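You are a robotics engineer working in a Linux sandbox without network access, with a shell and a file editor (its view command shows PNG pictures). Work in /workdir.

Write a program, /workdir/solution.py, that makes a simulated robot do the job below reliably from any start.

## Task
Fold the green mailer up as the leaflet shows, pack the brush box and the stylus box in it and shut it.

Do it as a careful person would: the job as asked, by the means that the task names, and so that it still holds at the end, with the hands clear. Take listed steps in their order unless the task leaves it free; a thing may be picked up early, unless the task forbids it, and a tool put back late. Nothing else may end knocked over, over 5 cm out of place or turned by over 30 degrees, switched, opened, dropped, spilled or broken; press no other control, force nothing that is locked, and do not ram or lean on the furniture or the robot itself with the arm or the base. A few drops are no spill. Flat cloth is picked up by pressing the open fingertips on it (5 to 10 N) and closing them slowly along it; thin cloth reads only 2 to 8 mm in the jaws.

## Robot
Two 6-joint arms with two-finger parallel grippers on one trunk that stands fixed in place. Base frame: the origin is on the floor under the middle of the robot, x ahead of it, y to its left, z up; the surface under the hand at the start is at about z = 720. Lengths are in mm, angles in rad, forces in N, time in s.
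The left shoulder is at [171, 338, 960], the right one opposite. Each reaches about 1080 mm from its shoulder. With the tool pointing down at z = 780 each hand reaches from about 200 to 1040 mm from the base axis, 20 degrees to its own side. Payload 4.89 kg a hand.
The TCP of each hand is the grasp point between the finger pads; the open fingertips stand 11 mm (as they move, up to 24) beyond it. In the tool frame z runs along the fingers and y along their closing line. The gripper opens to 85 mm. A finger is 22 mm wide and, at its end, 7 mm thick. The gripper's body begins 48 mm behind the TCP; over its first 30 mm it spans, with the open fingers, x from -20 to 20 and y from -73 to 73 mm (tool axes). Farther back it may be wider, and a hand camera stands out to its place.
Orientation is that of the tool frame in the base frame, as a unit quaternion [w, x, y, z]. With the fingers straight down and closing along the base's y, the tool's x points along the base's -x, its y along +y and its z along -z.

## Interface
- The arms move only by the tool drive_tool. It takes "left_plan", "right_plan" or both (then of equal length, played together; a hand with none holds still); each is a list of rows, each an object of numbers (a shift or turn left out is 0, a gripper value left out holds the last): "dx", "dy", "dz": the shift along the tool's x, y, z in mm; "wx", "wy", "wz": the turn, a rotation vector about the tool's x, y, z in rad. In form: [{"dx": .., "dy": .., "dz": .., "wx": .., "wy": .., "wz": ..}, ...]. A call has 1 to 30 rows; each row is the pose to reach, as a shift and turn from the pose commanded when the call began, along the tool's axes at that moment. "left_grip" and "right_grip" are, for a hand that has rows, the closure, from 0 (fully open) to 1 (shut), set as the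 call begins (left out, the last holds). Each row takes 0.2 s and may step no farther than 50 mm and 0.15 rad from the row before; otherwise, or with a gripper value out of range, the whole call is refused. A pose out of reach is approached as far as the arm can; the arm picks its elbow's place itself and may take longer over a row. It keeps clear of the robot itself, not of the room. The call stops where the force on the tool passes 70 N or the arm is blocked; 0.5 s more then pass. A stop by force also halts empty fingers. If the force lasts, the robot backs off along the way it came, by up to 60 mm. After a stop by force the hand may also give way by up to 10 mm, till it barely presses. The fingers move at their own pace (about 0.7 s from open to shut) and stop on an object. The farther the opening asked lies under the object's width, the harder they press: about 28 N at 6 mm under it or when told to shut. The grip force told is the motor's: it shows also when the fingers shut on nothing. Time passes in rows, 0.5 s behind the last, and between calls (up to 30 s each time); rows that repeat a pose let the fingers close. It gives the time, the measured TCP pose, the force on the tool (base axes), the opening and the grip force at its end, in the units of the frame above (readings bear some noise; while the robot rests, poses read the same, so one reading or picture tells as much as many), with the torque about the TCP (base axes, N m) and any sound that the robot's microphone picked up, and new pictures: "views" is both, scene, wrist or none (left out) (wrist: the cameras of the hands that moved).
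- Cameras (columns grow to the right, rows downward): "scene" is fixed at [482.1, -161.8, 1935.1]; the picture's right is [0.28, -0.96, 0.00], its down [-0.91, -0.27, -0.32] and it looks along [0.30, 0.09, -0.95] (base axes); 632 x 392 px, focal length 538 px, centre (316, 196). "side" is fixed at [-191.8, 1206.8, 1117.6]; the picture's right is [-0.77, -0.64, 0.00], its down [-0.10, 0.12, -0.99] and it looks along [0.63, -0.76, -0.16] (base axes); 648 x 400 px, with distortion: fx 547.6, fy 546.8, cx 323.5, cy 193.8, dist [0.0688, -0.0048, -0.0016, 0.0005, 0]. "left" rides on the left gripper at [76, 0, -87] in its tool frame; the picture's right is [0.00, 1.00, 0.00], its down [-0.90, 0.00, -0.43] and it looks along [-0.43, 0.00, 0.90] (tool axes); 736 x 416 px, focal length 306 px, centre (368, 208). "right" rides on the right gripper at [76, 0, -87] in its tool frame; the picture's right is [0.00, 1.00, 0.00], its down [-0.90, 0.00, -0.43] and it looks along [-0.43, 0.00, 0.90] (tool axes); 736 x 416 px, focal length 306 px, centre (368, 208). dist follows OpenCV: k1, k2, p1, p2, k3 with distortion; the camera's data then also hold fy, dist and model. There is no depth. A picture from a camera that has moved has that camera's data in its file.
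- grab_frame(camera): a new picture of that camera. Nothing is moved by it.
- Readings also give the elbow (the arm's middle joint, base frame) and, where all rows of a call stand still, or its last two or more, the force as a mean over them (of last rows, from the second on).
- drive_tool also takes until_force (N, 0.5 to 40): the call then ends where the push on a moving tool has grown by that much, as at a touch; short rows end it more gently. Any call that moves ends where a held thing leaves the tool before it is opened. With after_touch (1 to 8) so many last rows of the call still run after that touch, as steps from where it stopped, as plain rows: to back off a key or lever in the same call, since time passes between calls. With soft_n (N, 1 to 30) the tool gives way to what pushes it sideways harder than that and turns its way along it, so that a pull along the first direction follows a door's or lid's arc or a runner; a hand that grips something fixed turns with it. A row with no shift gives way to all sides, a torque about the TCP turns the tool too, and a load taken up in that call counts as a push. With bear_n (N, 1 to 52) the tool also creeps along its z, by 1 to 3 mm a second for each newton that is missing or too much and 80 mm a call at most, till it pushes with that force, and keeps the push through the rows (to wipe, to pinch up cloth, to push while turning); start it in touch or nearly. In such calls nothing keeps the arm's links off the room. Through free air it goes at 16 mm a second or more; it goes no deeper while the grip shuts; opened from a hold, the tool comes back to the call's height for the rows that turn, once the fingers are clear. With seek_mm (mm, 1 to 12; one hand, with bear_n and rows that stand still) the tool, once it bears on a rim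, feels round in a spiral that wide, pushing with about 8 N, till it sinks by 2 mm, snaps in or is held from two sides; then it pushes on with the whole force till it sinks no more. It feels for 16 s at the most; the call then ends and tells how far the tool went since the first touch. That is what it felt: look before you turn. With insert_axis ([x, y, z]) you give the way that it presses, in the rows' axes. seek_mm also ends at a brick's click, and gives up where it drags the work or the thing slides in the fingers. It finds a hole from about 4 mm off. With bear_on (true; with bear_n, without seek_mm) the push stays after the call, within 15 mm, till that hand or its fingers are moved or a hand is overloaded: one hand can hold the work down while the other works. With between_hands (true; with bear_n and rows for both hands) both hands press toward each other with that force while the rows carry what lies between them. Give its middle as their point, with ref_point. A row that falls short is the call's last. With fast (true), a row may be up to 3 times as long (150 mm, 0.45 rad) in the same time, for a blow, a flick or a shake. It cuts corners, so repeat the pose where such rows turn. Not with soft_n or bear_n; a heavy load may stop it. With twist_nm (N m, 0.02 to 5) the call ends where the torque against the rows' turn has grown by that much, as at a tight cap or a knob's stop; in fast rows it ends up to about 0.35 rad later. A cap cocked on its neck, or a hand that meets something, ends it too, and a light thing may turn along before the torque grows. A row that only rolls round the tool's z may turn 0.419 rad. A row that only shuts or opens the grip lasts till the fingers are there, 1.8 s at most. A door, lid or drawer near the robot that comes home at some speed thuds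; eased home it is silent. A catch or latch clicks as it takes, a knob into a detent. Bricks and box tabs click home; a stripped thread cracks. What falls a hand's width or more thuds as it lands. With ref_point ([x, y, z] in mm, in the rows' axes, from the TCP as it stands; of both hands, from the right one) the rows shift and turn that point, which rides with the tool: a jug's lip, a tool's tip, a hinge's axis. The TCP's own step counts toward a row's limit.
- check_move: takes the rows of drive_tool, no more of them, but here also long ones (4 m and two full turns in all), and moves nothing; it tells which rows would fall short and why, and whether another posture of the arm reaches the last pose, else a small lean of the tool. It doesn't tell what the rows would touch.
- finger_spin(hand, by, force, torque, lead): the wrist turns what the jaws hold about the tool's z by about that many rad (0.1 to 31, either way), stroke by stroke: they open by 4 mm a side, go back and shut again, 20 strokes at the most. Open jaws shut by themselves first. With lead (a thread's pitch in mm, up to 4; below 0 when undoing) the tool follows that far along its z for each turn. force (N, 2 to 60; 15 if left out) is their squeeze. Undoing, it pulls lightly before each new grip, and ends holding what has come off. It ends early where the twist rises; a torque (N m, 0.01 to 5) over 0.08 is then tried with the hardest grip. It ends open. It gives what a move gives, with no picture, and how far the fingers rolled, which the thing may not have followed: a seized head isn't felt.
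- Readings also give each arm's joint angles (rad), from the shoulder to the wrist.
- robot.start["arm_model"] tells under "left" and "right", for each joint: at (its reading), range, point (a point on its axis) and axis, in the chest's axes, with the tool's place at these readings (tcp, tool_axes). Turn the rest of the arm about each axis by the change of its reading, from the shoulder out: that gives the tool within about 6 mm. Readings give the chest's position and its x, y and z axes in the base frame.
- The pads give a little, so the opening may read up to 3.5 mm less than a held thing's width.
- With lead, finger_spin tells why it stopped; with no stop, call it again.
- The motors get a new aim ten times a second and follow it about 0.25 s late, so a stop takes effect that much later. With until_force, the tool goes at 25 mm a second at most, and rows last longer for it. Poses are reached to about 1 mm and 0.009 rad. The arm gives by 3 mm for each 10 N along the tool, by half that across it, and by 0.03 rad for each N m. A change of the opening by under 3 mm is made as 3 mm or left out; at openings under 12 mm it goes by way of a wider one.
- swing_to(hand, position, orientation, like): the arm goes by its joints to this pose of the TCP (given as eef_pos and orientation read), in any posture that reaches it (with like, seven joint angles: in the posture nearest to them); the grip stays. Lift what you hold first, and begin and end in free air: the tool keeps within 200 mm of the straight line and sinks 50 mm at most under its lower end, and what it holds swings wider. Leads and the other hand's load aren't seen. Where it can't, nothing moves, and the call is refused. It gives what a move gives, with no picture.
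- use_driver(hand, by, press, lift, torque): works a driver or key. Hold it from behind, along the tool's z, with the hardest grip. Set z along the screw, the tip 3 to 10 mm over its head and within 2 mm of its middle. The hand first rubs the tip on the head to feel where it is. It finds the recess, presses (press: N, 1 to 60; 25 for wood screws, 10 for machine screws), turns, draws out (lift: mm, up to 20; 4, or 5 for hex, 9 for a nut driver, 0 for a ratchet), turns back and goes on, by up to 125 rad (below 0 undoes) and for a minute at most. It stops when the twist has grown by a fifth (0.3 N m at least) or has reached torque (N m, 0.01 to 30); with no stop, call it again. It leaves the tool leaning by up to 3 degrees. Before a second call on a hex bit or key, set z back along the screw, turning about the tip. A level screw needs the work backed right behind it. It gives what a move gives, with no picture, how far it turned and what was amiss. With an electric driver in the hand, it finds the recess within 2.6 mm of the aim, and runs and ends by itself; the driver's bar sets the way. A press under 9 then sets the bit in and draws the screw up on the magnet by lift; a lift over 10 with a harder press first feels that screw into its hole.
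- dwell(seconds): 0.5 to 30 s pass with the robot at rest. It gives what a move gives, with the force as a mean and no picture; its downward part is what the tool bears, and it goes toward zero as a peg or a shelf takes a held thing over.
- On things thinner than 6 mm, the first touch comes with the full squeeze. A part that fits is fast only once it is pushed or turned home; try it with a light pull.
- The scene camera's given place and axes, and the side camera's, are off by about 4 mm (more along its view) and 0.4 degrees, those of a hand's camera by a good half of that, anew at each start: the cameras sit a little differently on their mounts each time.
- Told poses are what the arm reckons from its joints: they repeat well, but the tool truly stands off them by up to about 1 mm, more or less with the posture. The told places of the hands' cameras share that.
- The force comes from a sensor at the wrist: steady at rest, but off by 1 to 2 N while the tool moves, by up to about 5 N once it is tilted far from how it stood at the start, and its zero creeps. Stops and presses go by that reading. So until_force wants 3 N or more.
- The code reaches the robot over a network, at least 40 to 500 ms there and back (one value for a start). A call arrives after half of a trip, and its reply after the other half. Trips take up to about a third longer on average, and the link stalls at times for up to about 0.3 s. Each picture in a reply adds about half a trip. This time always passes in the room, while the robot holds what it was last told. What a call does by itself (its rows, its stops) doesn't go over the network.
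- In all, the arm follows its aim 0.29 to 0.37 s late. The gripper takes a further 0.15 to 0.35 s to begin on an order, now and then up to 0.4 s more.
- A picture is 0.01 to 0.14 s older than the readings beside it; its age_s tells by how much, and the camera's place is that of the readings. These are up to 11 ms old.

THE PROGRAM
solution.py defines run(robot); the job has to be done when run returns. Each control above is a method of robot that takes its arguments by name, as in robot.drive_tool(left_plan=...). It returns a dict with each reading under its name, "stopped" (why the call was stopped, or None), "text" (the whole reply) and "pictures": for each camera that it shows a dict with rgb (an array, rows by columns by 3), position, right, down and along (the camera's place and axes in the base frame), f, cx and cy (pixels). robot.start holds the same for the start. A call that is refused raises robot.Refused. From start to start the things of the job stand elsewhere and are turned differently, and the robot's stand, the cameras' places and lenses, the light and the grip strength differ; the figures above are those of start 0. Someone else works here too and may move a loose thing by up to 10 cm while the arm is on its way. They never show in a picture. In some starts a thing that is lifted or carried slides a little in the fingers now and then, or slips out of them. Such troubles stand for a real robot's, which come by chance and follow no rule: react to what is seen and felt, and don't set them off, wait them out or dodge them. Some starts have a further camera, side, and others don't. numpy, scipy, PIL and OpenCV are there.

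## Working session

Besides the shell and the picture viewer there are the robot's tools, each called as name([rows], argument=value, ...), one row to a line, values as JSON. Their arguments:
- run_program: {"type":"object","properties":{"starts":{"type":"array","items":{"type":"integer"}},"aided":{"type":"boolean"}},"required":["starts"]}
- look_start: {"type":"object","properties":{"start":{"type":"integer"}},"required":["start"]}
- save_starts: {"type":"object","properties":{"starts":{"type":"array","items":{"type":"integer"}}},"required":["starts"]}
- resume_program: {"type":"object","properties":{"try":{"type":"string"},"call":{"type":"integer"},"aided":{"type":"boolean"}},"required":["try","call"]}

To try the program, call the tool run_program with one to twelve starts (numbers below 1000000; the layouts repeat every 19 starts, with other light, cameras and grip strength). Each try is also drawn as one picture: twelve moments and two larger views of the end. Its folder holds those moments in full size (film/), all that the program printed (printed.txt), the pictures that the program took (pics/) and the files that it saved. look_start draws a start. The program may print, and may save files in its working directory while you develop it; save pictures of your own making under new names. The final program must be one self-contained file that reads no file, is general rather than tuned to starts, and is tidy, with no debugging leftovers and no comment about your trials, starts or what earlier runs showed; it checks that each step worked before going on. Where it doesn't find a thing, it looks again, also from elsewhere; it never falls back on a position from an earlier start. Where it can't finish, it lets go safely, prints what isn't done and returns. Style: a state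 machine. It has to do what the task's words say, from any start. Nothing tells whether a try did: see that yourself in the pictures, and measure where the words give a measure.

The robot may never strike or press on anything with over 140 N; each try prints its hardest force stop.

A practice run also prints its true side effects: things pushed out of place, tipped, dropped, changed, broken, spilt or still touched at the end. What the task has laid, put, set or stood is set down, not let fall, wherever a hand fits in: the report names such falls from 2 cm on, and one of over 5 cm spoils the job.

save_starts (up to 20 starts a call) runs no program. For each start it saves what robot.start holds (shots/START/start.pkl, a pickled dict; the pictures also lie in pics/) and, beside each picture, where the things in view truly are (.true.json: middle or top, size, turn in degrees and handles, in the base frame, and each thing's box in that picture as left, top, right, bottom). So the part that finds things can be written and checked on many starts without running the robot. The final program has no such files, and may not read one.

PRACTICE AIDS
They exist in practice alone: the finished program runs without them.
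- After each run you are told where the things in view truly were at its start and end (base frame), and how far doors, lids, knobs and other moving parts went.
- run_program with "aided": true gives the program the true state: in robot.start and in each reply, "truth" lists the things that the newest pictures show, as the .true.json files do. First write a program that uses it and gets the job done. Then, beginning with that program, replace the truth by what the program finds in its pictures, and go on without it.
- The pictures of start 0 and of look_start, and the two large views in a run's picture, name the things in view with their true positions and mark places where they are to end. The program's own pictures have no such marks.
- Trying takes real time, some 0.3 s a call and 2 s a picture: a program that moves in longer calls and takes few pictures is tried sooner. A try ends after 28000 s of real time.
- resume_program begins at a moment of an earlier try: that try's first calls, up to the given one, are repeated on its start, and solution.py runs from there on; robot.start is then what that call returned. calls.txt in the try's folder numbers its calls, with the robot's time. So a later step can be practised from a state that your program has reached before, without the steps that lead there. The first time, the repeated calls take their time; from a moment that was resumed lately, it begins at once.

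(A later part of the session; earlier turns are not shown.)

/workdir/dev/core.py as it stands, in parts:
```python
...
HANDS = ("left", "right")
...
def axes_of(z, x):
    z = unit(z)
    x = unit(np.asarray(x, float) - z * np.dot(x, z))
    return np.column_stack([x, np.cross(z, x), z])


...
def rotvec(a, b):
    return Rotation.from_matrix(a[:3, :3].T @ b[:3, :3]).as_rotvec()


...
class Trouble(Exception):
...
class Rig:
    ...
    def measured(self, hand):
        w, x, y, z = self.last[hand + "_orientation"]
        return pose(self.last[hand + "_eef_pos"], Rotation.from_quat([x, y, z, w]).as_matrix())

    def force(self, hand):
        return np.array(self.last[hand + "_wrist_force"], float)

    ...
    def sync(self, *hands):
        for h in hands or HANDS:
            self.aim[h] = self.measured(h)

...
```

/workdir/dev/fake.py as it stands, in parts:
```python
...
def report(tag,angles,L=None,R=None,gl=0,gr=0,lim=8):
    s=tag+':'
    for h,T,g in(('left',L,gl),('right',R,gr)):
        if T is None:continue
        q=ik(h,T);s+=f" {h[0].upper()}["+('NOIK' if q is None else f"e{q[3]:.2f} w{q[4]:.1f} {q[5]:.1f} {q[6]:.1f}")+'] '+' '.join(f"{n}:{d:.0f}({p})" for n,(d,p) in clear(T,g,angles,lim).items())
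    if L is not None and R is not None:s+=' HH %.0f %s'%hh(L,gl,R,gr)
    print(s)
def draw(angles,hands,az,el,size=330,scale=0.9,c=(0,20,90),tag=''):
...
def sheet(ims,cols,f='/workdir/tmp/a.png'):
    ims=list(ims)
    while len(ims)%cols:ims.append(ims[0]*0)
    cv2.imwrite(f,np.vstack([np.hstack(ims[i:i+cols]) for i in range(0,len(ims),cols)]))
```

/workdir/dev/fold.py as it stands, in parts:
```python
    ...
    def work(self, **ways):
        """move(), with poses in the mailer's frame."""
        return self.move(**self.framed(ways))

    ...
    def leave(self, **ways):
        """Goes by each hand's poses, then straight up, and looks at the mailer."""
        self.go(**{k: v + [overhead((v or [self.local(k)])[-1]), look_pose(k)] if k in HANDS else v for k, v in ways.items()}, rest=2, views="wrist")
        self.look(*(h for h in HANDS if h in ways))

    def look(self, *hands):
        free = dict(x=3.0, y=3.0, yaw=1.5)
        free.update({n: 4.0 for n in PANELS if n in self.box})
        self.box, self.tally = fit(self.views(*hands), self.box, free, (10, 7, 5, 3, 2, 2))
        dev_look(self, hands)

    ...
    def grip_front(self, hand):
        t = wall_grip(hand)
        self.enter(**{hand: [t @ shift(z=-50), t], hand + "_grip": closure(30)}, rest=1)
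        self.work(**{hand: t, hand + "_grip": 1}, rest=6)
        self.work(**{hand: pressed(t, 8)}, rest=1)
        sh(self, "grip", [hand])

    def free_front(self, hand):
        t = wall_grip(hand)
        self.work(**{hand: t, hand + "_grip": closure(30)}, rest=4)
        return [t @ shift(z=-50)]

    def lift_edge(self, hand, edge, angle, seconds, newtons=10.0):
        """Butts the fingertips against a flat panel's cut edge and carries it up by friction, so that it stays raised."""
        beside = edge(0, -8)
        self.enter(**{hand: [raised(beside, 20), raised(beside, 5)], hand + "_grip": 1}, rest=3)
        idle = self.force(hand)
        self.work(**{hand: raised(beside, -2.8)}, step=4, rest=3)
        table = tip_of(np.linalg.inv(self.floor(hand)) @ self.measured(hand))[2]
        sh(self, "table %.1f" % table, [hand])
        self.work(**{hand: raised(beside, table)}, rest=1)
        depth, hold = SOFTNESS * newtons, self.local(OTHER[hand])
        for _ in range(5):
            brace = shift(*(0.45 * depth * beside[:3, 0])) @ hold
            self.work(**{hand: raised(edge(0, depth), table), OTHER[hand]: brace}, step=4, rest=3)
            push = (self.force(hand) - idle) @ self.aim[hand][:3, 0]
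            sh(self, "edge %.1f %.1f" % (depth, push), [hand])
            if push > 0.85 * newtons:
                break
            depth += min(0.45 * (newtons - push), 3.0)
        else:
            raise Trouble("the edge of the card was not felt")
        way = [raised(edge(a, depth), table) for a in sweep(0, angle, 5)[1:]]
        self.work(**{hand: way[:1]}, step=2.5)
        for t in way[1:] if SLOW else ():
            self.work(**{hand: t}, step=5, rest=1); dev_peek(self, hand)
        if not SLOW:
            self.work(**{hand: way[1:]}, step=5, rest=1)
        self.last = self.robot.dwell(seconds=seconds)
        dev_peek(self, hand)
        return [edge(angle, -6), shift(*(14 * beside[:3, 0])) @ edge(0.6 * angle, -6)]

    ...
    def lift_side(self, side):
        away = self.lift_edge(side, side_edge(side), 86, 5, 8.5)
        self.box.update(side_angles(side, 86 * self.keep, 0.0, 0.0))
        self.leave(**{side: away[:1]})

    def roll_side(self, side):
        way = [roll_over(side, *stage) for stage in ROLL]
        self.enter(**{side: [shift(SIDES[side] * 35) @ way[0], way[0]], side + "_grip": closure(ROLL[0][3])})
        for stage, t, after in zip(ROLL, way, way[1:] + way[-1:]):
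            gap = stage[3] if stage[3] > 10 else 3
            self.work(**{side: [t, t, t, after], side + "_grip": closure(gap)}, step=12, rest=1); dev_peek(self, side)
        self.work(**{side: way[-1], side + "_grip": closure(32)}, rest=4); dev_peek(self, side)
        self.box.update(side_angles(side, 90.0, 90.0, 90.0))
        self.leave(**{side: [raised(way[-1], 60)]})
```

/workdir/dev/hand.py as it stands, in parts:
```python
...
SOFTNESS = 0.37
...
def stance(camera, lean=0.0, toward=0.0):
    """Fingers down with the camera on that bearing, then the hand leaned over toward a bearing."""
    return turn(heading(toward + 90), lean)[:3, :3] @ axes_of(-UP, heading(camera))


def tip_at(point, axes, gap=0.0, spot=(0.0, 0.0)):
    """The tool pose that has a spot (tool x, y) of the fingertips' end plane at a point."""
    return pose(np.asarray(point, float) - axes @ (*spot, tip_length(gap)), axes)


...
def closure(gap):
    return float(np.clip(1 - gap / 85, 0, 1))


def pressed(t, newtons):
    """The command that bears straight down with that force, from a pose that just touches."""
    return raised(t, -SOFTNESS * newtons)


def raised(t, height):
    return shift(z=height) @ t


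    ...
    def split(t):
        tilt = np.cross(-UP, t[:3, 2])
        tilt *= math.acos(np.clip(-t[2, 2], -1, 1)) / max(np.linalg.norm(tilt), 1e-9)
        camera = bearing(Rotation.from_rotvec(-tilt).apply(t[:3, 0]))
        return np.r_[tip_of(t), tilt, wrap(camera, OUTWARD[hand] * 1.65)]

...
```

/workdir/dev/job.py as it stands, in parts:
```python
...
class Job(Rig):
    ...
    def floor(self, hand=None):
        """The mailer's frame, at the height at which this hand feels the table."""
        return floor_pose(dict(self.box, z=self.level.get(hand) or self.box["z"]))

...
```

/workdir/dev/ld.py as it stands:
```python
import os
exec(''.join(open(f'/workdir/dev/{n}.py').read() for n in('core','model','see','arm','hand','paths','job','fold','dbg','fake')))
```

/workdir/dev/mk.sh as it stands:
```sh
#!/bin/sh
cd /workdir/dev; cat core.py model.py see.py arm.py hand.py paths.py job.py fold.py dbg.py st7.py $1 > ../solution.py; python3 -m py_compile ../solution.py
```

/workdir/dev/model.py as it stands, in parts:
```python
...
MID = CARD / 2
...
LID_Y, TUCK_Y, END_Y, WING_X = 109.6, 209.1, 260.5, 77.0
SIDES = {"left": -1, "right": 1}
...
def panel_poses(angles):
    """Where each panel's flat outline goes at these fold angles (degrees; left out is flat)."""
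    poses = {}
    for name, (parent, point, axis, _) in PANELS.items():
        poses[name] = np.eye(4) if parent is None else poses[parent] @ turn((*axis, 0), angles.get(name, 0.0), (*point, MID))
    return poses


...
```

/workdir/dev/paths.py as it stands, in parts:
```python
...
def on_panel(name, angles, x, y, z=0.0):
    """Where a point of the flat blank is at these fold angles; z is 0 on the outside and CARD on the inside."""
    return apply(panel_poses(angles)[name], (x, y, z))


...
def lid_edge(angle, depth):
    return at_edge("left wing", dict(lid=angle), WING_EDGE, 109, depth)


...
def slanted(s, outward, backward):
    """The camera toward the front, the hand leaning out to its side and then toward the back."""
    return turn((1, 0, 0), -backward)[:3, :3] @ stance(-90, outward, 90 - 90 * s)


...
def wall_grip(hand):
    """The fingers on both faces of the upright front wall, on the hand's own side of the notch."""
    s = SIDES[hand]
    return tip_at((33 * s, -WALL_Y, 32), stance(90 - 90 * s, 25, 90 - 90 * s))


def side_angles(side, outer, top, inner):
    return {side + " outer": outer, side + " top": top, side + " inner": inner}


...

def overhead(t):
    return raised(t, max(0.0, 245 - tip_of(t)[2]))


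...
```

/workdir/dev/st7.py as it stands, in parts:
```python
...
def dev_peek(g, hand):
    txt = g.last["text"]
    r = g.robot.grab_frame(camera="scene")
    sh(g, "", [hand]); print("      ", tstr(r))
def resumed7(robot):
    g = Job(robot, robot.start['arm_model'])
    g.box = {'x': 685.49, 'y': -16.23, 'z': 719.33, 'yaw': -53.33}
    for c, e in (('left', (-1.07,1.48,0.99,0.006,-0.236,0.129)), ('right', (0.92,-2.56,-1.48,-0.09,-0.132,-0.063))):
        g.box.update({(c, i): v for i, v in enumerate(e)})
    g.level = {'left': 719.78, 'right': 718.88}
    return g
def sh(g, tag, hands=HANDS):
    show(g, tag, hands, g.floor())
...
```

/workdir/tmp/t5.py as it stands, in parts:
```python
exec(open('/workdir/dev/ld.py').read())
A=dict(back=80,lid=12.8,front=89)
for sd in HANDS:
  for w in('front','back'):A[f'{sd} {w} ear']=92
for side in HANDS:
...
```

resume_program(try="025_start7", call=157, aided=true)

```text
start 7: the program ran to its end; ended at 449 s after 34 calls; force stops 0; side effects: post box front is still touched; picture: runs/027_start7/film.png
truly, at the start (base frame, mm): green mailer middle [826.0, -2.0, 721.0], turned 91.0 degrees; brush box middle [947.0, -244.0, 729.0], turned 63.0 degrees; green mailer inside top [822.0, -2.0, 723.0], turned 91.0 degrees; stylus box middle [931.0, 276.0, 729.0], turned -68.0 degrees; green mailer left lid wing middle [667.0, -102.0, 721.0], turned to 0.0 degrees (shut 90.0, open 0.0); green mailer left inner wall middle [828.0, -183.0, 721.0], turned to -0.0 degrees (shut 90.0, open 0.0); green mailer left back ear middle [748.0, -110.0, 721.0], turned to 0.0 degrees (shut 90.0, open 0.0); green mailer left wall top middle [827.0, -152.0, 721.0], turned to -0.0 degrees (shut 90.0, open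 0.0); green mailer left outer wall middle [827.0, -119.0, 721.0], turned to -0.0 degrees (shut 90.0, open 0.0); green mailer right lid wing middle [665.0, 94.0, 721.0], turned to 0.0 degrees (shut 90.0, open 0.0); green mailer right inner wall middle [823.0, 180.0, 721.0], turned to -0.0 degrees (shut 90.0, open 0.0); green mailer lid middle [666.0, -4.0, 721.0], turned to -0.0 degrees (shut 90.0, open 0.0); green mailer right back ear middle [745.0, 105.0, 721.0], turned to 0.0 degrees (shut 90.0, open 0.0); green mailer tuck flap middle [591.0, -5.0, 721.0], turned to -0.0 degrees (shut 90.0, open 0.0); green mailer right wall top middle [824.0, 148.0, 721.0], turned to -0.0 degrees (shut 90.0, open 0.0); green mailer back wall middle [745.0, -3.0, 721.0], turned to -0.0 degrees (shut 90.0, open 0.0)
truly, at the end (base frame, mm): green mailer middle [683.0, -15.0, 722.0], turned -52.0 degrees; brush box middle [947.0, -244.0, 729.0], turned 63.0 degrees; green mailer inside top [686.0, -12.0, 723.0], turned -52.0 degrees; stylus box middle [931.0, 276.0, 729.0], turned -68.0 degrees; green mailer front wall middle [643.0, -47.0, 750.0], turned to 89.6 degrees (shut 90.0, open 0.0); green mailer right front ear middle [713.0, -99.0, 749.0], turned to 91.2 degrees (shut 90.0, open 0.0); green mailer right back ear middle [761.0, -62.0, 751.0], turned to 88.6 degrees (shut 90.0, open 0.0); green mailer right outer wall middle [756.0, -107.0, 722.0], turned to 0.2 degrees (shut 90.0, open 0.0); green mailer back wall middle [726.0, 19.0, 751.0], turned to 84.3 degrees (shut 90.0, open 0.0); green mailer lid middle [724.0, 17.0, 829.0], turned to 12.5 degrees (shut 90.0, open 0.0); green mailer right lid wing middle [784.0, -60.0, 829.0], turned to 0.0 degrees (shut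 90.0, open 0.0); green mailer right wall top middle [776.0, -133.0, 722.0], turned to -0.3 degrees (shut 90.0, open 0.0); green mailer left front ear middle [608.0, 34.0, 749.0], turned to 89.5 degrees (shut 90.0, open 0.0); green mailer left inner wall middle [633.0, 49.0, 753.0], turned to 99.7 degrees (shut 90.0, open 0.0); green mailer left wall top middle [630.0, 52.0, 780.0], turned to 79.4 degrees (shut 90.0, open 0.0); green mailer left outer wall middle [628.0, 55.0, 751.0], turned to 89.6 degrees (shut 90.0, open 0.0)
truly, parts that move: green mailer left lid wing turns from 90 (shut) to 0 (open) degrees: 0 at the start, 0 to 1.3 on the way, 1.3 at the end; green mailer left inner wall turns from 90 (shut) to 0 (open) degrees: -0 at the start, -0 to 108.6 on the way, 99.7 at the end; green mailer left back ear turns from 90 (shut) to 0 (open) degrees: 0 at the start, 0 to 99.1 on the way, 89.5 at the end; green mailer left wall top turns from 90 (shut) to 0 (open) degrees: -0 at the start, -0 to 97.8 on the way, 79.4 at the end; green mailer left outer wall turns from 90 (shut) to 0 (open) degrees: -0 at the start, -0 to 90.6 on the way, 89.6 at the end; green mailer right lid wing turns from 90 (shut) to 0 (open) degrees: 0 at the start, 0 to 0 on the way, 0 at the end; green mailer right inner wall turns from 90 (shut) to 0 (open) degrees: -0 at the start, -0 to 0.3 on the way, 0.3 at the end; green mailer lid turns from 90 (shut) to 0 (open) degrees: -0 at the start, -0 to 12.5 on the way, 12.5 at the end
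lbe=95 rbe=89 lo=43 lid=12 lw=1
[409] look 0.73 F=89.8(-2.2) B=84.6(-0.7) lid=12.5(+1.3) lfe=93.1(-3.0) lbe=94.7(-3.5) lo=43.0(-1.8) rfe=91.2(-0.2) rbe=88.6(+1.2) x=683.2(+2.0) y=-15.3(-0.1) yaw=-51.7(+0.2)
[416] : L p[-150.4   -6.    54.5] f[-3.1  0.6 -0.3] g76.0
       M[683, -15, 722] yaw-52 t0 F=90 B=84 lfe=93 rfe=91 lbe=95 rbe=89 lo=69 lt=2 li=2 lid=12 lw=1
[418] : L p[-109.7   -6.4   70.8] f[-3.1  0.9  0.1] g76.0
       M[683, -15, 722] yaw-52 t0 F=90 B=84 lfe=93 rfe=91 lbe=95 rbe=89 lo=90 lt=4 li=3 lid=12 lw=1
[420] : L p[-95.   -6.2  61.8] f[-4.1  0.1  2.5] g76.3
       M[683, -15, 721] yaw-52 t0 F=90 B=84 lfe=93 rfe=91 lbe=95 rbe=89 lo=91 lt=15 li=13 lid=12 lw=1
[423] : L p[-76.1  -6.6  55.8] f[-4.3  1.1  1. ] g85.9
       M[683, -15, 722] yaw-52 t0 F=90 B=84 lfe=93 rfe=91 lbe=95 rbe=89 lo=91 lt=35 li=13 lid=12 lw=1
[425] : L p[-67.4  -7.3  48.6] f[-3.   0.4  1.1] g85.2
       M[683, -15, 721] yaw-52 t0 F=90 B=84 lfe=93 rfe=91 lbe=95 rbe=89 lo=90 lt=57 li=12 lid=12 lw=1
[427] : L p[-65.   -8.5  42.3] f[-2.   0.3  1.5] g70.4
       M[683, -15, 721] yaw-52 t0 F=90 B=84 lfe=93 rfe=91 lbe=95 rbe=89 lo=90 lt=78 li=11 lid=12 lw=1
[430] : L p[-68.2  -8.9  33.4] f[0.3 0.8 2.2] g60.1
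       M[683, -15, 721] yaw-52 t0 F=90 B=85 lfe=93 rfe=91 lbe=99 rbe=89 lo=89 lt=85 li=28 lid=12 lw=1
[432] : L p[-72.7  -9.6  25.5] f[0.6 0.3 2.4] g48.0
       M[683, -15, 721] yaw-52 t0 F=90 B=85 lfe=92 rfe=91 lbe=90 rbe=89 lo=88 lt=95 li=38 lid=12 lw=1
[435] : L p[-78.2 -10.1  20.9] f[ 1.8 -1.1  1.2] g35.3 STOP stopped in row 5 (left hand): the held thing left the tool; 
       M[683, -15, 721] yaw-52 t0 F=90 B=86 lfe=89 rfe=91 lbe=89 rbe=89 lo=89 lt=97 li=53 lid=12 lw=1
[437] : L p[-81.6  -9.7  19.6] f[ 3.8 -1.5  3.5] g23.9
       M[682, -14, 721] yaw-52 t0 F=90 B=86 lfe=89 rfe=91 lbe=90 rbe=89 lo=89 lt=98 li=63 lid=12 lw=1
[439] : L p[-82.8  -9.5  20. ] f[ 4.6 -1.5  4.2] g19.2
       M[683, -14, 721] yaw-52 t0 F=90 B=85 lfe=89 rfe=91 lbe=89 rbe=89 lo=89 lt=83 li=83 lid=12 lw=1
[442] : L p[-85.7  -9.4  20. ] f[-3.6 -2.5  6.2] g9.3
       M[684, -16, 722] yaw-52 t0 F=90 B=85 lfe=90 rfe=91 lbe=90 rbe=89 lo=90 lt=72 li=109 lid=12 lw=1
[444] : L p[-86.   -9.3  20. ] f[-0.3 -0.8  0.8] g32.5
       M[683, -15, 722] yaw-52 t0 F=90 B=84 lfe=90 rfe=91 lbe=90 rbe=89 lo=90 lt=78 li=101 lid=12 lw=1
[449] look 0.78 F=89.6(+0.2) B=84.3(-1.3) lid=12.5(+2.3) lfe=89.5(+3.6) lo=89.6(+1.1) lt=79.4(+10.6) li=99.8(-9.8) rfe=91.2(+0.0) rbe=88.6(+0.8) x=683.2(+1.3) y=-14.8(-0.4) yaw=-51.7(-0.0)
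```

```bash
cd /workdir/dev && tail -12 ../runs/027_start7/calls.txt && cat >> dbg.py <<'E'
class Spy:
    def __init__(s, robot):
        s._r = robot; s.start = robot.start; s.Refused = robot.Refused; s._seen = None
    def __getattr__(s, name):
        def call(**k):
            r = getattr(s._r, name)(**k)
            keys = {l.split(":")[0] for l in r["text"].split("\n")}
            known = ("left", "right", "time", "chest", "elbow", "stopped", "picture", "truth", "camera")
            for l in r["text"].split("\n"):
                if l.strip() and (not l.startswith(known) or any(w in l for w in ("sound", "click", "thud", "heard"))): print("   >>", name, "%.1f" % r.get("time_s", -1), l[:160])
            return r
        return call
E
sed -i 's/g = Job(robot, robot.start\[.arm_model.\])/g = Job(Spy(robot), robot.start["arm_model"])/' st7.py && cat > e8.py <<'E'
def run(robot):
    g = resumed7(robot); g.box.update({'x': 683.6, 'y': -15.2, 'yaw': -51.8, 'back': 84, 'lid': 13, 'tuck': 0, 'front': 89, 'right front ear': 91, 'right back ear': 89, 'left front ear': 90, 'left back ear': 90})
    g.box.update(side_angles("left", 90.0, 80.0, 100.0))
    g.aim["right"] = pressed(g.floor("right") @ wall_grip("right"), 8)
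    g.leave(right=g.free_front("right"))
    g.grip_front("left")
    g.lift_side("right")
    g.roll_side("right")
    g.leave(left=g.free_front("left"))
E
./mk.sh e8.py; python3 dry.py
```

```text
180 432.5 s grab_frame
181 435.2 s drive_tool
182 435.3 s grab_frame
183 437.1 s drive_tool
184 437.2 s grab_frame
185 439.4 s drive_tool
186 439.5 s grab_frame
187 441.6 s drive_tool
188 441.7 s grab_frame
189 444.5 s drive_tool
190 444.6 s grab_frame
191 449.0 s drive_toolTraceback (most recent call last):
  File "/workdir/dev/dry.py", line 64, in <module>
    with contextlib.redirect_stdout(sys.stdout if len(sys.argv)>1 else io.StringIO()):run(d)
                                                                                      ~~~^^^
  File "<string>", line 1003, in run
  File "<string>", line 817, in free_front
  File "<string>", line 769, in work
  File "<string>", line 109, in move
Trouble: the right arm fell short of its pose
```

```bash
cd /workdir/dev && python3 - <<'E'
s=open('fold.py').read()
s=s.replace("""rest=2, views="wrist")
        self.look(*(h for h in HANDS if h in ways))""","""rest=2, views="wrist")
        hands = [h for h in HANDS if h in ways]
        for hand in hands:
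            off = (self.measured(hand) - self.aim[hand])[:3, 3]
            print("      off", hand, off, np.degrees(rotvec(self.measured(hand), self.aim[hand])))
            if np.linalg.norm(off) > 1.2:
                self.sync(hand)
        self.look(*hands)""")
s=s.replace("""self.work(**{side: [t, t, t, after], side + "_grip": closure(gap)}, step=12, rest=1); dev_peek(self, side)""","""self.work(**{side: [t, t, t, after], side + "_grip": closure(gap)}, step=12, rest=1)
            if gap < 50: dev_peek(self, side)""")
open('fold.py','w').write(s)
E
./mk.sh e8.py
```

```text
(no output)
```

resume_program(try="027_start7", call=191, aided=true)

```text
start 7: the program ran to its end; ended at 529 s after 38 calls; force stops 0; side effects: none; picture: runs/028_start7/film.png
truly, at the start (base frame, mm): green mailer middle [826.0, -2.0, 721.0], turned 91.0 degrees; brush box middle [947.0, -244.0, 729.0], turned 63.0 degrees; green mailer inside top [822.0, -2.0, 723.0], turned 91.0 degrees; stylus box middle [931.0, 276.0, 729.0], turned -68.0 degrees; green mailer left lid wing middle [667.0, -102.0, 721.0], turned to 0.0 degrees (shut 90.0, open 0.0); green mailer left inner wall middle [828.0, -183.0, 721.0], turned to -0.0 degrees (shut 90.0, open 0.0); green mailer left back ear middle [748.0, -110.0, 721.0], turned to 0.0 degrees (shut 90.0, open 0.0); green mailer left wall top middle [827.0, -152.0, 721.0], turned to -0.0 degrees (shut 90.0, open 0.0); green mailer left outer wall middle [827.0, -119.0, 721.0], turned to -0.0 degrees (shut 90.0, open 0.0); green mailer right lid wing middle [665.0, 94.0, 721.0], turned to 0.0 degrees (shut 90.0, open 0.0); green mailer right inner wall middle [823.0, 180.0, 721.0], turned to -0.0 degrees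 (shut 90.0, open 0.0); green mailer lid middle [666.0, -4.0, 721.0], turned to -0.0 degrees (shut 90.0, open 0.0); green mailer right back ear middle [745.0, 105.0, 721.0], turned to 0.0 degrees (shut 90.0, open 0.0); green mailer tuck flap middle [591.0, -5.0, 721.0], turned to -0.0 degrees (shut 90.0, open 0.0); green mailer right wall top middle [824.0, 148.0, 721.0], turned to -0.0 degrees (shut 90.0, open 0.0); green mailer back wall middle [745.0, -3.0, 721.0], turned to -0.0 degrees (shut 90.0, open 0.0)
truly, at the end (base frame, mm): green mailer middle [683.0, -17.0, 721.0], turned -53.0 degrees; brush box middle [947.0, -244.0, 729.0], turned 63.0 degrees; green mailer inside top [686.0, -15.0, 723.0], turned -53.0 degrees; stylus box middle [931.0, 276.0, 729.0], turned -68.0 degrees; green mailer tuck flap middle [720.0, 10.0, 904.0], turned to -0.0 degrees (shut 90.0, open 0.0); green mailer left lid wing middle [667.0, 93.0, 829.0], turned to 1.3 degrees (shut 90.0, open 0.0); green mailer right lid wing middle [784.0, -64.0, 829.0], turned to 0.0 degrees (shut 90.0, open 0.0); green mailer lid middle [726.0, 15.0, 829.0], turned to 12.4 degrees (shut 90.0, open 0.0); green mailer left wall top middle [632.0, 51.0, 780.0], turned to 80.2 degrees (shut 90.0, open 0.0); green mailer left inner wall middle [634.0, 48.0, 752.0], turned to 99.0 degrees (shut 90.0, open 0.0); green mailer left outer wall middle [630.0, 54.0, 751.0], turned to 89.6 degrees (shut 90.0, open 0.0); green mailer right front ear middle [710.0, -102.0, 749.0], turned to 89.5 degrees (shut 90.0, open 0.0); green mailer left back ear middle [658.0, 71.0, 752.0], turned to 89.5 degrees (shut 90.0, open 0.0); green mailer right back ear middle [760.0, -66.0, 752.0], turned to 88.5 degrees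 (shut 90.0, open 0.0); green mailer front wall middle [642.0, -48.0, 750.0], turned to 90.2 degrees (shut 90.0, open 0.0); green mailer right outer wall middle [753.0, -111.0, 722.0], turned to 0.0 degrees (shut 90.0, open 0.0)
truly, parts that move: green mailer left lid wing turns from 90 (shut) to 0 (open) degrees: 0 at the start, 0 to 1.3 on the way, 1.3 at the end; green mailer left inner wall turns from 90 (shut) to 0 (open) degrees: -0 at the start, -0 to 108.6 on the way, 99 at the end; green mailer left back ear turns from 90 (shut) to 0 (open) degrees: 0 at the start, 0 to 99.1 on the way, 89.5 at the end; green mailer left wall top turns from 90 (shut) to 0 (open) degrees: -0 at the start, -0 to 97.8 on the way, 80.2 at the end; green mailer left outer wall turns from 90 (shut) to 0 (open) degrees: -0 at the start, -0 to 90.6 on the way, 89.6 at the end; green mailer right lid wing turns from 90 (shut) to 0 (open) degrees: 0 at the start, 0 to 0 on the way, 0 at the end; green mailer right inner wall turns from 90 (shut) to 0 (open) degrees: -0 at the start, -0 to 0.9 on the way, 0.9 at the end; green mailer lid turns from 90 (shut) to 0 (open) degrees: -0 at the start, -0 to 12.5 on the way, 12.4 at the end
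      off right [-1.4 -2.1  2.7] [0.  0.3 0.1]
[454] look 0.59 F=89.6(-1.9) lid=12.5(-2.1) tuck=-0.0(+1.0) lfe=89.4(+0.3) lbe=89.5(+0.5) lo=89.6(+2.5) lt=79.5(+0.7) li=99.7(+0.3) rfe=91.2(-3.0) rbe=88.6(-2.3) x=684.1(-0.3) y=-14.2(-0.4) yaw=-50.9(-2.2)
[460] grip: L p[-32.8 -53.3  32.2] f[-2.  -0.1  7. ] g2.8
[465] table 0.1: R p[228.9 -18.9  -0.3] f[-0.2 -0.9  4.1] g0.0
[468] edge 3.1 7.9: R p[221.7 -19.1   1.8] f[ 8.3  0.8 -0.3] g0.0
   >> grab_frame -1.0 taken
[484] : R p[108.6 -19.6 120. ] f[ 0.9 -0.3 -0.3] g0.0
       M[684, -18, 721] yaw-53 t0 F=90 B=84 lfe=90 rfe=91 lbe=90 rbe=89 lo=90 lt=80 li=99 lid=12
      off right [ 0.4 -0.4  1. ] [-0.2 -0.3  0. ]
[487] look 0.72 F=90.3(-2.4) B=83.7(-0.3) lid=12.4(+0.6) tuck=-0.0(-0.2) lbe=89.5(+0.0) lo=89.6(+3.2) lt=79.9(-0.3) li=99.2(+0.5) rfe=91.2(-3.2) rbe=88.6(-2.7) ro=0.0(+49.3) x=684.0(-0.0) y=-17.7(+0.3) yaw=-53.2(-0.8)
   >> grab_frame -1.0 taken
[508] : R p[72.8 -8.8 24.9] f[ 0.5 -0.4 -0.1] g48.4
       M[684, -17, 722] yaw-53 t0 F=90 B=83 rfe=91 lbe=90 rbe=88 lo=90 lt=80 rt=1 li=99 lid=12
   >> grab_frame -1.0 taken
[511] : R p[78.9 -8.7 19.8] f[ 0.2 -0.2 -0.5] g35.3
       M[684, -17, 722] yaw-53 t0 F=90 B=83 rfe=91 lbe=90 rbe=88 lo=90 lt=80 rt=1 li=99 ri=1
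   >> grab_frame -1.0 taken
[513] : R p[83.3 -8.3 18.1] f[ 0.5 -0.4 -0.5] g23.2
       M[684, -17, 721] yaw-53 t0 F=90 B=83 rfe=91 lbe=90 rbe=88 lo=90 lt=80 rt=1 li=99 ri=1
   >> grab_frame -1.0 taken
[515] : R p[85.5 -8.2 18.2] f[ 0.5 -0.6 -0.3] g14.3
       M[683, -17, 721] yaw-53 t0 F=90 B=83 rfe=91 lbe=90 rbe=88 lo=90 lt=80 rt=1 li=99 ri=1
   >> grab_frame -1.0 taken
[518] : R p[85.5 -8.3 17.1] f[ 0.4 -0.4  0.5] g3.1
       M[683, -17, 722] yaw-53 t0 F=90 B=83 rfe=90 lbe=90 rbe=88 lo=90 lt=80 rt=1 li=99 ri=1
   >> grab_frame -1.0 taken
[520] : R p[85.4 -8.2 17.2] f[ 0.4 -0.3  0.1] g31.9
       M[683, -17, 721] yaw-53 t0 F=90 B=83 rfe=90 lbe=90 rbe=88 lo=90 lt=80 rt=1 li=99 ri=1
      off right [0.2 0.3 0.2] [-0.1  0.  -0.1]
[524] look 0.62 F=90.4(-0.1) B=83.3(-0.9) lid=12.4(+1.2) tuck=-0.0(+0.1) lbe=89.5(+0.1) lo=89.6(+4.1) lt=80.2(-0.2) li=99.0(+0.2) rfe=89.5(+1.7) rbe=88.5(+0.0) ro=0.0(+89.3) x=683.4(-0.8) y=-16.9(+0.4) yaw=-53.5(-0.6)
      off left [-0.8 -0.2 -0.2] [-0.4 -0.1 -0.1]
[529] look 0.62 F=90.2(+2.2) lid=12.4(+1.3) tuck=-0.0(-1.2) lbe=89.5(+0.1) lo=89.6(+1.1) lt=80.2(+0.0) li=99.0(+0.0) rfe=89.5(-0.0) rbe=88.5(+0.8) ro=0.0(-0.3) x=682.9(+1.7) y=-17.1(-0.1) yaw=-53.3(+0.1)
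```

```bash
cd /workdir/dev && sed -n '192,206p' ../runs/028_start7/calls.txt | tr '\n' ';' && python3 - <<'E'
s=open('fold.py').read()
old=s[s.index("        self.work(**{hand: raised(beside, -2.8)}"):s.index("        depth, hold = SOFTNESS")]
new='''        table = 0.0
        for _ in range(3):
            table -= 2.8
            self.work(**{hand: raised(beside, table)}, step=4, rest=3)
            borne = (self.force(hand) - idle)[2]
            sh(self, "table %.1f %.1f" % (table, borne), [hand])
            if borne > 3:
                break
        else:
            raise Trouble("the table was not felt")
        table += SOFTNESS * (borne - 2.0)
        self.work(**{hand: raised(beside, table)}, rest=1)
'''
s=s.replace(old,new)
open('fold.py','w').write(s)
s=open('dbg.py').read()
s=s.replace('"truth", "camera")','"truth", "camera", "taken")')
open('dbg.py','w').write(s)
E
cat > e8.py <<'E'
def run(robot):
    g = resumed7(robot); g.box.update({'x': 683.6, 'y': -15.2, 'yaw': -51.8, 'back': 84, 'lid': 13, 'tuck': 0, 'front': 89, 'right front ear': 91, 'right back ear': 89, 'left front ear': 90, 'left back ear': 90})
    g.box.update(side_angles("left", 90.0, 80.0, 100.0))
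    g.grip_front("left")
    g.lift_side("right")
    g.roll_side("right")
    g.leave(left=g.free_front("left"))
E
./mk.sh e8.py; python3 dry.py
```

```text
192 450.8 s drive_tool;193 453.5 s drive_tool;194 456.4 s drive_tool;195 458.9 s drive_tool;196 460.0 s drive_tool;197 463.3 s drive_tool;198 465.1 s drive_tool;199 466.2 s drive_tool;200 468.1 s drive_tool;201 469.7 s drive_tool;202 476.4 s drive_tool;203 478.1 s drive_tool;204 483.7 s dwell;205 483.8 s grab_frame;206 486.6 s drive_tool;Traceback (most recent call last):
  File "/workdir/dev/dry.py", line 64, in <module>
    with contextlib.redirect_stdout(sys.stdout if len(sys.argv)>1 else io.StringIO()):run(d)
                                                                                      ~~~^^^
  File "<string>", line 1018, in run
  File "<string>", line 917, in lift_side
  File "<string>", line 853, in lift_edge
Trouble: the edge of the card was not felt
```

resume_program(try="028_start7", call=193, aided=true)

```text
start 7: the program ran to its end; ended at 533 s after 37 calls; force stops 0; side effects: none; picture: runs/029_start7/film.png
truly, at the start (base frame, mm): green mailer middle [826.0, -2.0, 721.0], turned 91.0 degrees; brush box middle [947.0, -244.0, 729.0], turned 63.0 degrees; green mailer inside top [822.0, -2.0, 723.0], turned 91.0 degrees; stylus box middle [931.0, 276.0, 729.0], turned -68.0 degrees; green mailer left lid wing middle [667.0, -102.0, 721.0], turned to 0.0 degrees (shut 90.0, open 0.0); green mailer left inner wall middle [828.0, -183.0, 721.0], turned to -0.0 degrees (shut 90.0, open 0.0); green mailer left back ear middle [748.0, -110.0, 721.0], turned to 0.0 degrees (shut 90.0, open 0.0); green mailer left wall top middle [827.0, -152.0, 721.0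], turned to -0.0 degrees (shut 90.0, open 0.0); green mailer left outer wall middle [827.0, -119.0, 721.0], turned to -0.0 degrees (shut 90.0, open 0.0); green mailer right lid wing middle [665.0, 94.0, 721.0], turned to 0.0 degrees (shut 90.0, open 0.0); green mailer right inner wall middle [823.0, 180.0, 721.0], turned to -0.0 degrees (shut 90.0, open 0.0); green mailer lid middle [666.0, -4.0, 721.0], turned to -0.0 degrees (shut 90.0, open 0.0); green mailer right back ear middle [745.0, 105.0, 721.0], turned to 0.0 degrees (shut 90.0, open 0.0); green mailer tuck flap middle [591.0, -5.0, 721.0], turned to -0.0 degrees (shut 90.0, open 0.0); green mailer right wall top middle [824.0, 148.0, 721.0], turned to -0.0 degrees (shut 90.0, open 0.0); green mailer back wall middle [745.0, -3.0, 721.0], turned to -0.0 degrees (shut 90.0, open 0.0)
truly, at the end (base frame, mm): green mailer middle [682.0, -16.0, 721.0], turned -52.0 degrees; brush box middle [947.0, -244.0, 729.0], turned 63.0 degrees; green mailer inside top [685.0, -13.0, 723.0], turned -52.0 degrees; stylus box middle [931.0, 276.0, 729.0], turned -68.0 degrees; green mailer tuck flap middle [715.0, 10.0, 903.0], turned to -0.0 degrees (shut 90.0, open 0.0); green mailer left lid wing middle [662.0, 92.0, 829.0], turned to 1.3 degrees (shut 90.0, open 0.0); green mailer right lid wing middle [783.0, -62.0, 829.0], turned to 0.0 degrees (shut 90.0, open 0.0); green mailer lid middle [722.0, 15.0, 829.0], turned to 12.4 degrees (shut 90.0, open 0.0); green mailer left wall top middle [630.0, 51.0, 780.0], turned to 80.0 degrees (shut 90.0, open 0.0); green mailer right wall top middle [735.0, -83.0, 780.0], turned to 78.3 degrees (shut 90.0, open 0.0); green mailer left inner wall middle [632.0, 48.0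, 753.0], turned to 99.2 degrees (shut 90.0, open 0.0); green mailer right inner wall middle [732.0, -80.0, 753.0], turned to 100.9 degrees (shut 90.0, open 0.0); green mailer left outer wall middle [628.0, 54.0, 751.0], turned to 89.6 degrees (shut 90.0, open 0.0); green mailer right outer wall middle [737.0, -86.0, 751.0], turned to 89.6 degrees (shut 90.0, open 0.0); green mailer left front ear middle [607.0, 34.0, 749.0], turned to 89.5 degrees (shut 90.0, open 0.0); green mailer right front ear middle [712.0, -101.0, 749.0], turned to 89.5 degrees (shut 90.0, open 0.0)
truly, parts that move: green mailer left lid wing turns from 90 (shut) to 0 (open) degrees: 0 at the start, 0 to 1.3 on the way, 1.3 at the end; green mailer left inner wall turns from 90 (shut) to 0 (open) degrees: -0 at the start, -0 to 99.8 on the way, 99.2 at the end; green mailer left back ear turns from 90 (shut) to 0 (open) degrees: 0 at the start, 0 to 89.5 on the way, 89.5 at the end; green mailer left wall top turns from 90 (shut) to 0 (open) degrees: -0 at the start, -0 to 80 on the way, 80 at the end; green mailer left outer wall turns from 90 (shut) to 0 (open) degrees: -0 at the start, -0 to 89.6 on the way, 89.6 at the end; green mailer right lid wing turns from 90 (shut) to 0 (open) degrees: 0 at the start, 0 to 0 on the way, 0 at the end; green mailer right inner wall turns from 90 (shut) to 0 (open) degrees: -0 at the start, -0 to 109.5 on the way, 100.9 at the end; green mailer lid turns from 90 (shut) to 0 (open) degrees: -0 at the start, -0 to 12.5 on the way, 12.4 at the end
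[460] grip: L p[-32.6 -52.   32.3] f[-2.  -0.1  6.9] g2.8
[465] table -2.8 4.2: R p[229.3 -19.2  -0.4] f[-0.2 -1.4  4.3] g0.0
[468] edge 3.1 4.8: R p[220.3 -19.3  -0.2] f[ 5.3 -1.2  4. ] g0.0
[470] edge 4.8 8.6: R p[220.4 -19.3  -0.2] f[9.  0.8 3.1] g0.0
[485] : R p[108.7 -19.7 115.5] f[ 1.8  0.1 -0.3] g0.0
       M[684, -16, 721] yaw-52 t0 F=90 B=84 lfe=90 rfe=91 lbe=90 lo=90 ro=78 lt=80 rt=12 li=99 ri=6
      off right [ 0.4 -0.   0.5] [-0.2 -0.  -0. ]
[488] look 0.78 F=90.1(-1.2) B=84.0(-0.8) lid=12.4(+1.2) lfe=89.5(+0.5) lbe=89.5(+0.5) lo=89.6(+3.2) lt=79.9(+0.2) li=99.3(+0.7) rfe=91.2(-3.1) rbe=88.6(-3.4) ro=41.4(+1.3) x=683.9(-0.7) y=-15.9(-0.7) yaw=-51.6(-0.7)
[511] : R p[72.8 -9.3 23.8] f[-0.2  0.2  1.8] g48.7
       M[684, -16, 722] yaw-52 t0 F=90 lfe=90 rfe=89 lbe=90 rbe=89 lo=90 ro=88 lt=80 rt=94 li=99 ri=40
[513] : R p[79.1 -9.5 18.5] f[-0.9 -0.4  1. ] g34.7
       M[684, -16, 721] yaw-52 t0 F=90 lfe=90 rfe=89 lbe=90 rbe=90 lo=90 ro=89 lt=80 rt=95 li=99 ri=58
[515] : R p[80.7 -8.8 17.9] f[-5.5 -0.6  2.8] g23.9
       M[684, -16, 721] yaw-52 t0 F=90 lfe=90 rfe=89 lbe=90 rbe=90 lo=90 ro=89 lt=80 rt=96 li=99 ri=66
[518] : R p[83.1 -9.  18.6] f[-4.2 -3.2  4.6] g16.7
       M[684, -17, 721] yaw-52 t0 F=90 lfe=90 rfe=89 lbe=90 rbe=89 lo=90 ro=89 lt=80 rt=77 li=99 ri=93
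[520] : R p[86.1 -8.7 18.8] f[ 1.3 -1.1  5.2] g9.6
       M[684, -16, 721] yaw-52 t0 F=90 lfe=90 rfe=90 lbe=90 rbe=90 lo=90 ro=90 lt=80 rt=71 li=99 ri=110
[524] : R p[85.7 -8.7 20.1] f[ 0.6 -0.3 -0.5] g32.5
       M[684, -16, 722] yaw-52 t0 F=90 lfe=90 rfe=90 lbe=90 rbe=89 lo=90 ro=90 lt=80 rt=77 li=99 ri=102
      off right [0.7 0.3 0.2] [-0.2  0.2 -0.1]
[528] look 0.77 F=90.1(+0.0) B=84.7(-1.3) lid=12.4(+1.8) lfe=89.5(+0.0) lbe=89.5(+0.0) lo=89.6(+3.7) lt=80.0(+0.0) li=99.2(+0.1) rfe=89.5(+1.7) rt=78.2(+11.8) ri=100.9(-10.9) x=683.5(-0.7) y=-15.7(-0.6) yaw=-51.7(-0.5)
      off left [-0.8 -0.2 -0. ] [-0.2  0.2  0.1]
[533] look 0.81 lid=12.4(+1.1) tuck=-0.0(-0.9) lbe=89.5(+0.0) lo=89.6(+1.3) lt=80.0(+0.0) li=99.2(+0.0) rfe=89.5(-0.0) ro=89.6(+2.1) rt=78.3(+0.2) ri=100.9(+0.0) x=682.2(+1.5) y=-15.8(-0.5) yaw=-52.0(+0.1)
```

```bash
cd /workdir/dev && python3 - <<'E'
s=open('paths.py').read()
s=s.replace('''def overhead(t):''','''def ridge(side, lean=0.0):
    """Shut fingers on the top of a side wall."""
    s = SIDES[side]
    return tip_at((s * (84 + 0.22 * lean), -8, 61.5), slanted(s, lean, -8))


def wing_grip(side, back, lid, wing):
    """The fingers on both faces of a wing, pointing along the lid toward its root."""
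    s = SIDES[side]
    panel = panel_poses({"back": back, "lid": lid, side + " wing": wing})[side + " wing"]
    return panel @ tip_at((s * (WING_X + 28), LID_Y + 64, MID), axes_of((0, -1, 0), (s, 0, 0)))


def tuck_grip(back, lid, tuck):
    """The fingers on both faces of the tuck, from its left edge."""
    panel = panel_poses(dict(back=back, lid=lid, tuck=tuck))["tuck"]
    return panel @ tip_at((-52, TUCK_Y + 37, MID), axes_of((1, 0, 0), (0, -1, 0)))


STRADDLE = 42.0


def straddle(back, lid, tuck, lean, gap=STRADDLE):
    """The front finger on the outside of the tuck, the other over the lid, the hand leaning to the front."""
    point = on_panel("tuck", dict(back=back, lid=lid, tuck=tuck), -12, TUCK_Y + 34)
    return tip_at(point, stance(180, lean, -90), gap, (0, -gap / 2))


def overhead(t):''')
open('paths.py','w').write(s)
E
cat > ../tmp/t6.py <<'E'
exec(open('/workdir/dev/ld.py').read())
print(np.array(S0['arm_model']['left']['range']).round(2).tolist())
A=dict(back=85,front=90)
for sd in HANDS:
  A.update(side_angles(sd,90,80,100))
  for w in('front','back'):A[f'{sd} {w} ear']=90
def st(lid,w=0,t=0): return {**A,'lid':lid,'tuck':t,'left wing':w,'right wing':w}
ims=[]
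for lid,w in((2,0),(2,45),(2,92),(30,92),(60,92)):
    L,R=wing_grip('left',85,lid,w),wing_grip('right',85,lid,w)
    report(f'wing {lid} {w}',st(lid,w),L,R,3,3,lim=6)
ims.append(draw(st(60,92),[(L,3),(R,3)],-130,25,scale=.6))
R=ridge('right',28)
for t in(0,45,88):
    L=tuck_grip(85,50,t);report(f'tuck {t}',st(50,88,t),L,R,3,0,lim=6)
ims.append(draw(st(50,88,88),[(L,3),(R,0)],-110,25,scale=.6))
print(stance(180)[:,1])
for lid,t,lean in((50,45,20),(50,80,20),(50,108,20),(52,108,11),(71,108,30)):
    L=straddle(85,lid,t,lean);report(f'V {lid} {t}',st(lid,88,t),L,R,STRADDLE,0,lim=9)
ims.append(draw(st(71,88,108),[(L,STRADDLE),(R,0)],-170,15,scale=.8))
sheet(ims,3)
E
python3 ../tmp/t6.py
```

```text
[[-2.97, 2.97], [-1.66, 1.95], [0.0, 0.0], [0.03, 2.86], [-1.15, 4.76], [-2.97, 2.97], [-3.05, 3.05]]
wing 2 0: L[e1.49 w2.1 1.5 -0.7] left wing:0(pad) R[e0.95 w1.8 1.6 -1.9] right wing:0(pad) HH 92 block/block
wing 2 45: L[e1.50 w2.1 1.5 0.1] left wing:0(pad) R[e1.05 w1.8 1.6 -1.1] right wing:0(pad) HH 85 block/block
wing 2 92: L[e1.44 w2.0 1.5 1.0] left wing:0(pad) R[e1.10 w1.9 1.6 -0.3] right wing:0(pad) HH 25 link/link
wing 30 92: L[e1.66 w2.5 2.0 1.1] left wing:0(pad) R[e1.71 w2.8 1.4 -0.3] right wing:0(pad) HH 25 link/link
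wing 60 92: L[e1.72 w2.9 2.5 1.2] left outer:4(pad) left top:2(pad) left inner:3(pad) left wing:0(pad) R[e1.98 w3.7 1.2 -0.2] right outer:4(pad) right top:2(pad) right inner:3(pad) right wing:0(pad) HH 25 link/link
tuck 0: L[e1.92 w4.6 0.8 -0.8] tuck:0(pad) R[e1.38 w2.0 1.1 -0.6] right outer:0(pad) right top:0(pad) right inner:3(pad) right wing:3(back) HH 129 pad/link
tuck 45: L[e1.90 w4.6 0.8 -1.6] tuck:0(pad) R[e1.38 w2.0 1.1 -0.6] right outer:0(pad) right top:0(pad) right inner:3(pad) right wing:3(back) HH 133 pad/link
tuck 88: L[e1.85 w4.6 0.8 -2.3] tuck:0(pad) left wing:3(back) R[e1.38 w2.0 1.1 -0.6] right outer:0(pad) right top:0(pad) right inner:3(pad) right wing:3(back) HH 137 pad/link
[0. 1. 0.]
V 50 45: L[e1.42 w2.2 1.9 -0.4] tuck:0(pad) R[e1.38 w2.0 1.1 -0.6] lid:7(link) right outer:0(pad) right top:0(pad) right inner:3(pad) right wing:3(back) HH 71 inlink/link
V 50 80: L[e1.43 w2.3 1.9 -0.4] lid:3(pad) tuck:0(pad) R[e1.38 w2.0 1.1 -0.6] lid:7(link) right outer:0(pad) right top:0(pad) right inner:3(pad) right wing:3(back) HH 64 block/link
V 50 108: L[e1.43 w2.3 1.9 -0.4] lid:4(pad) tuck:0(pad) R[e1.38 w2.0 1.1 -0.6] lid:7(link) right outer:0(pad) right top:0(pad) right inner:3(pad) right wing:3(back) HH 51 block/link
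V 52 108: L[e1.39 w2.2 1.7 -0.5] lid:0(pad) tuck:0(pad) R[e1.38 w2.0 1.1 -0.6] lid:7(link) right outer:0(pad) right top:0(pad) right inner:3(pad) right wing:3(back) HH 47 block/link
V 71 108: L[e1.49 w2.5 2.1 -0.4] front:6(pad) lid:0(pad) tuck:0(pad) R[e1.38 w2.0 1.1 -0.6] lid:8(back) right outer:0(pad) right top:0(pad) right inner:3(pad) right wing:4(back) HH 44 block/link
```

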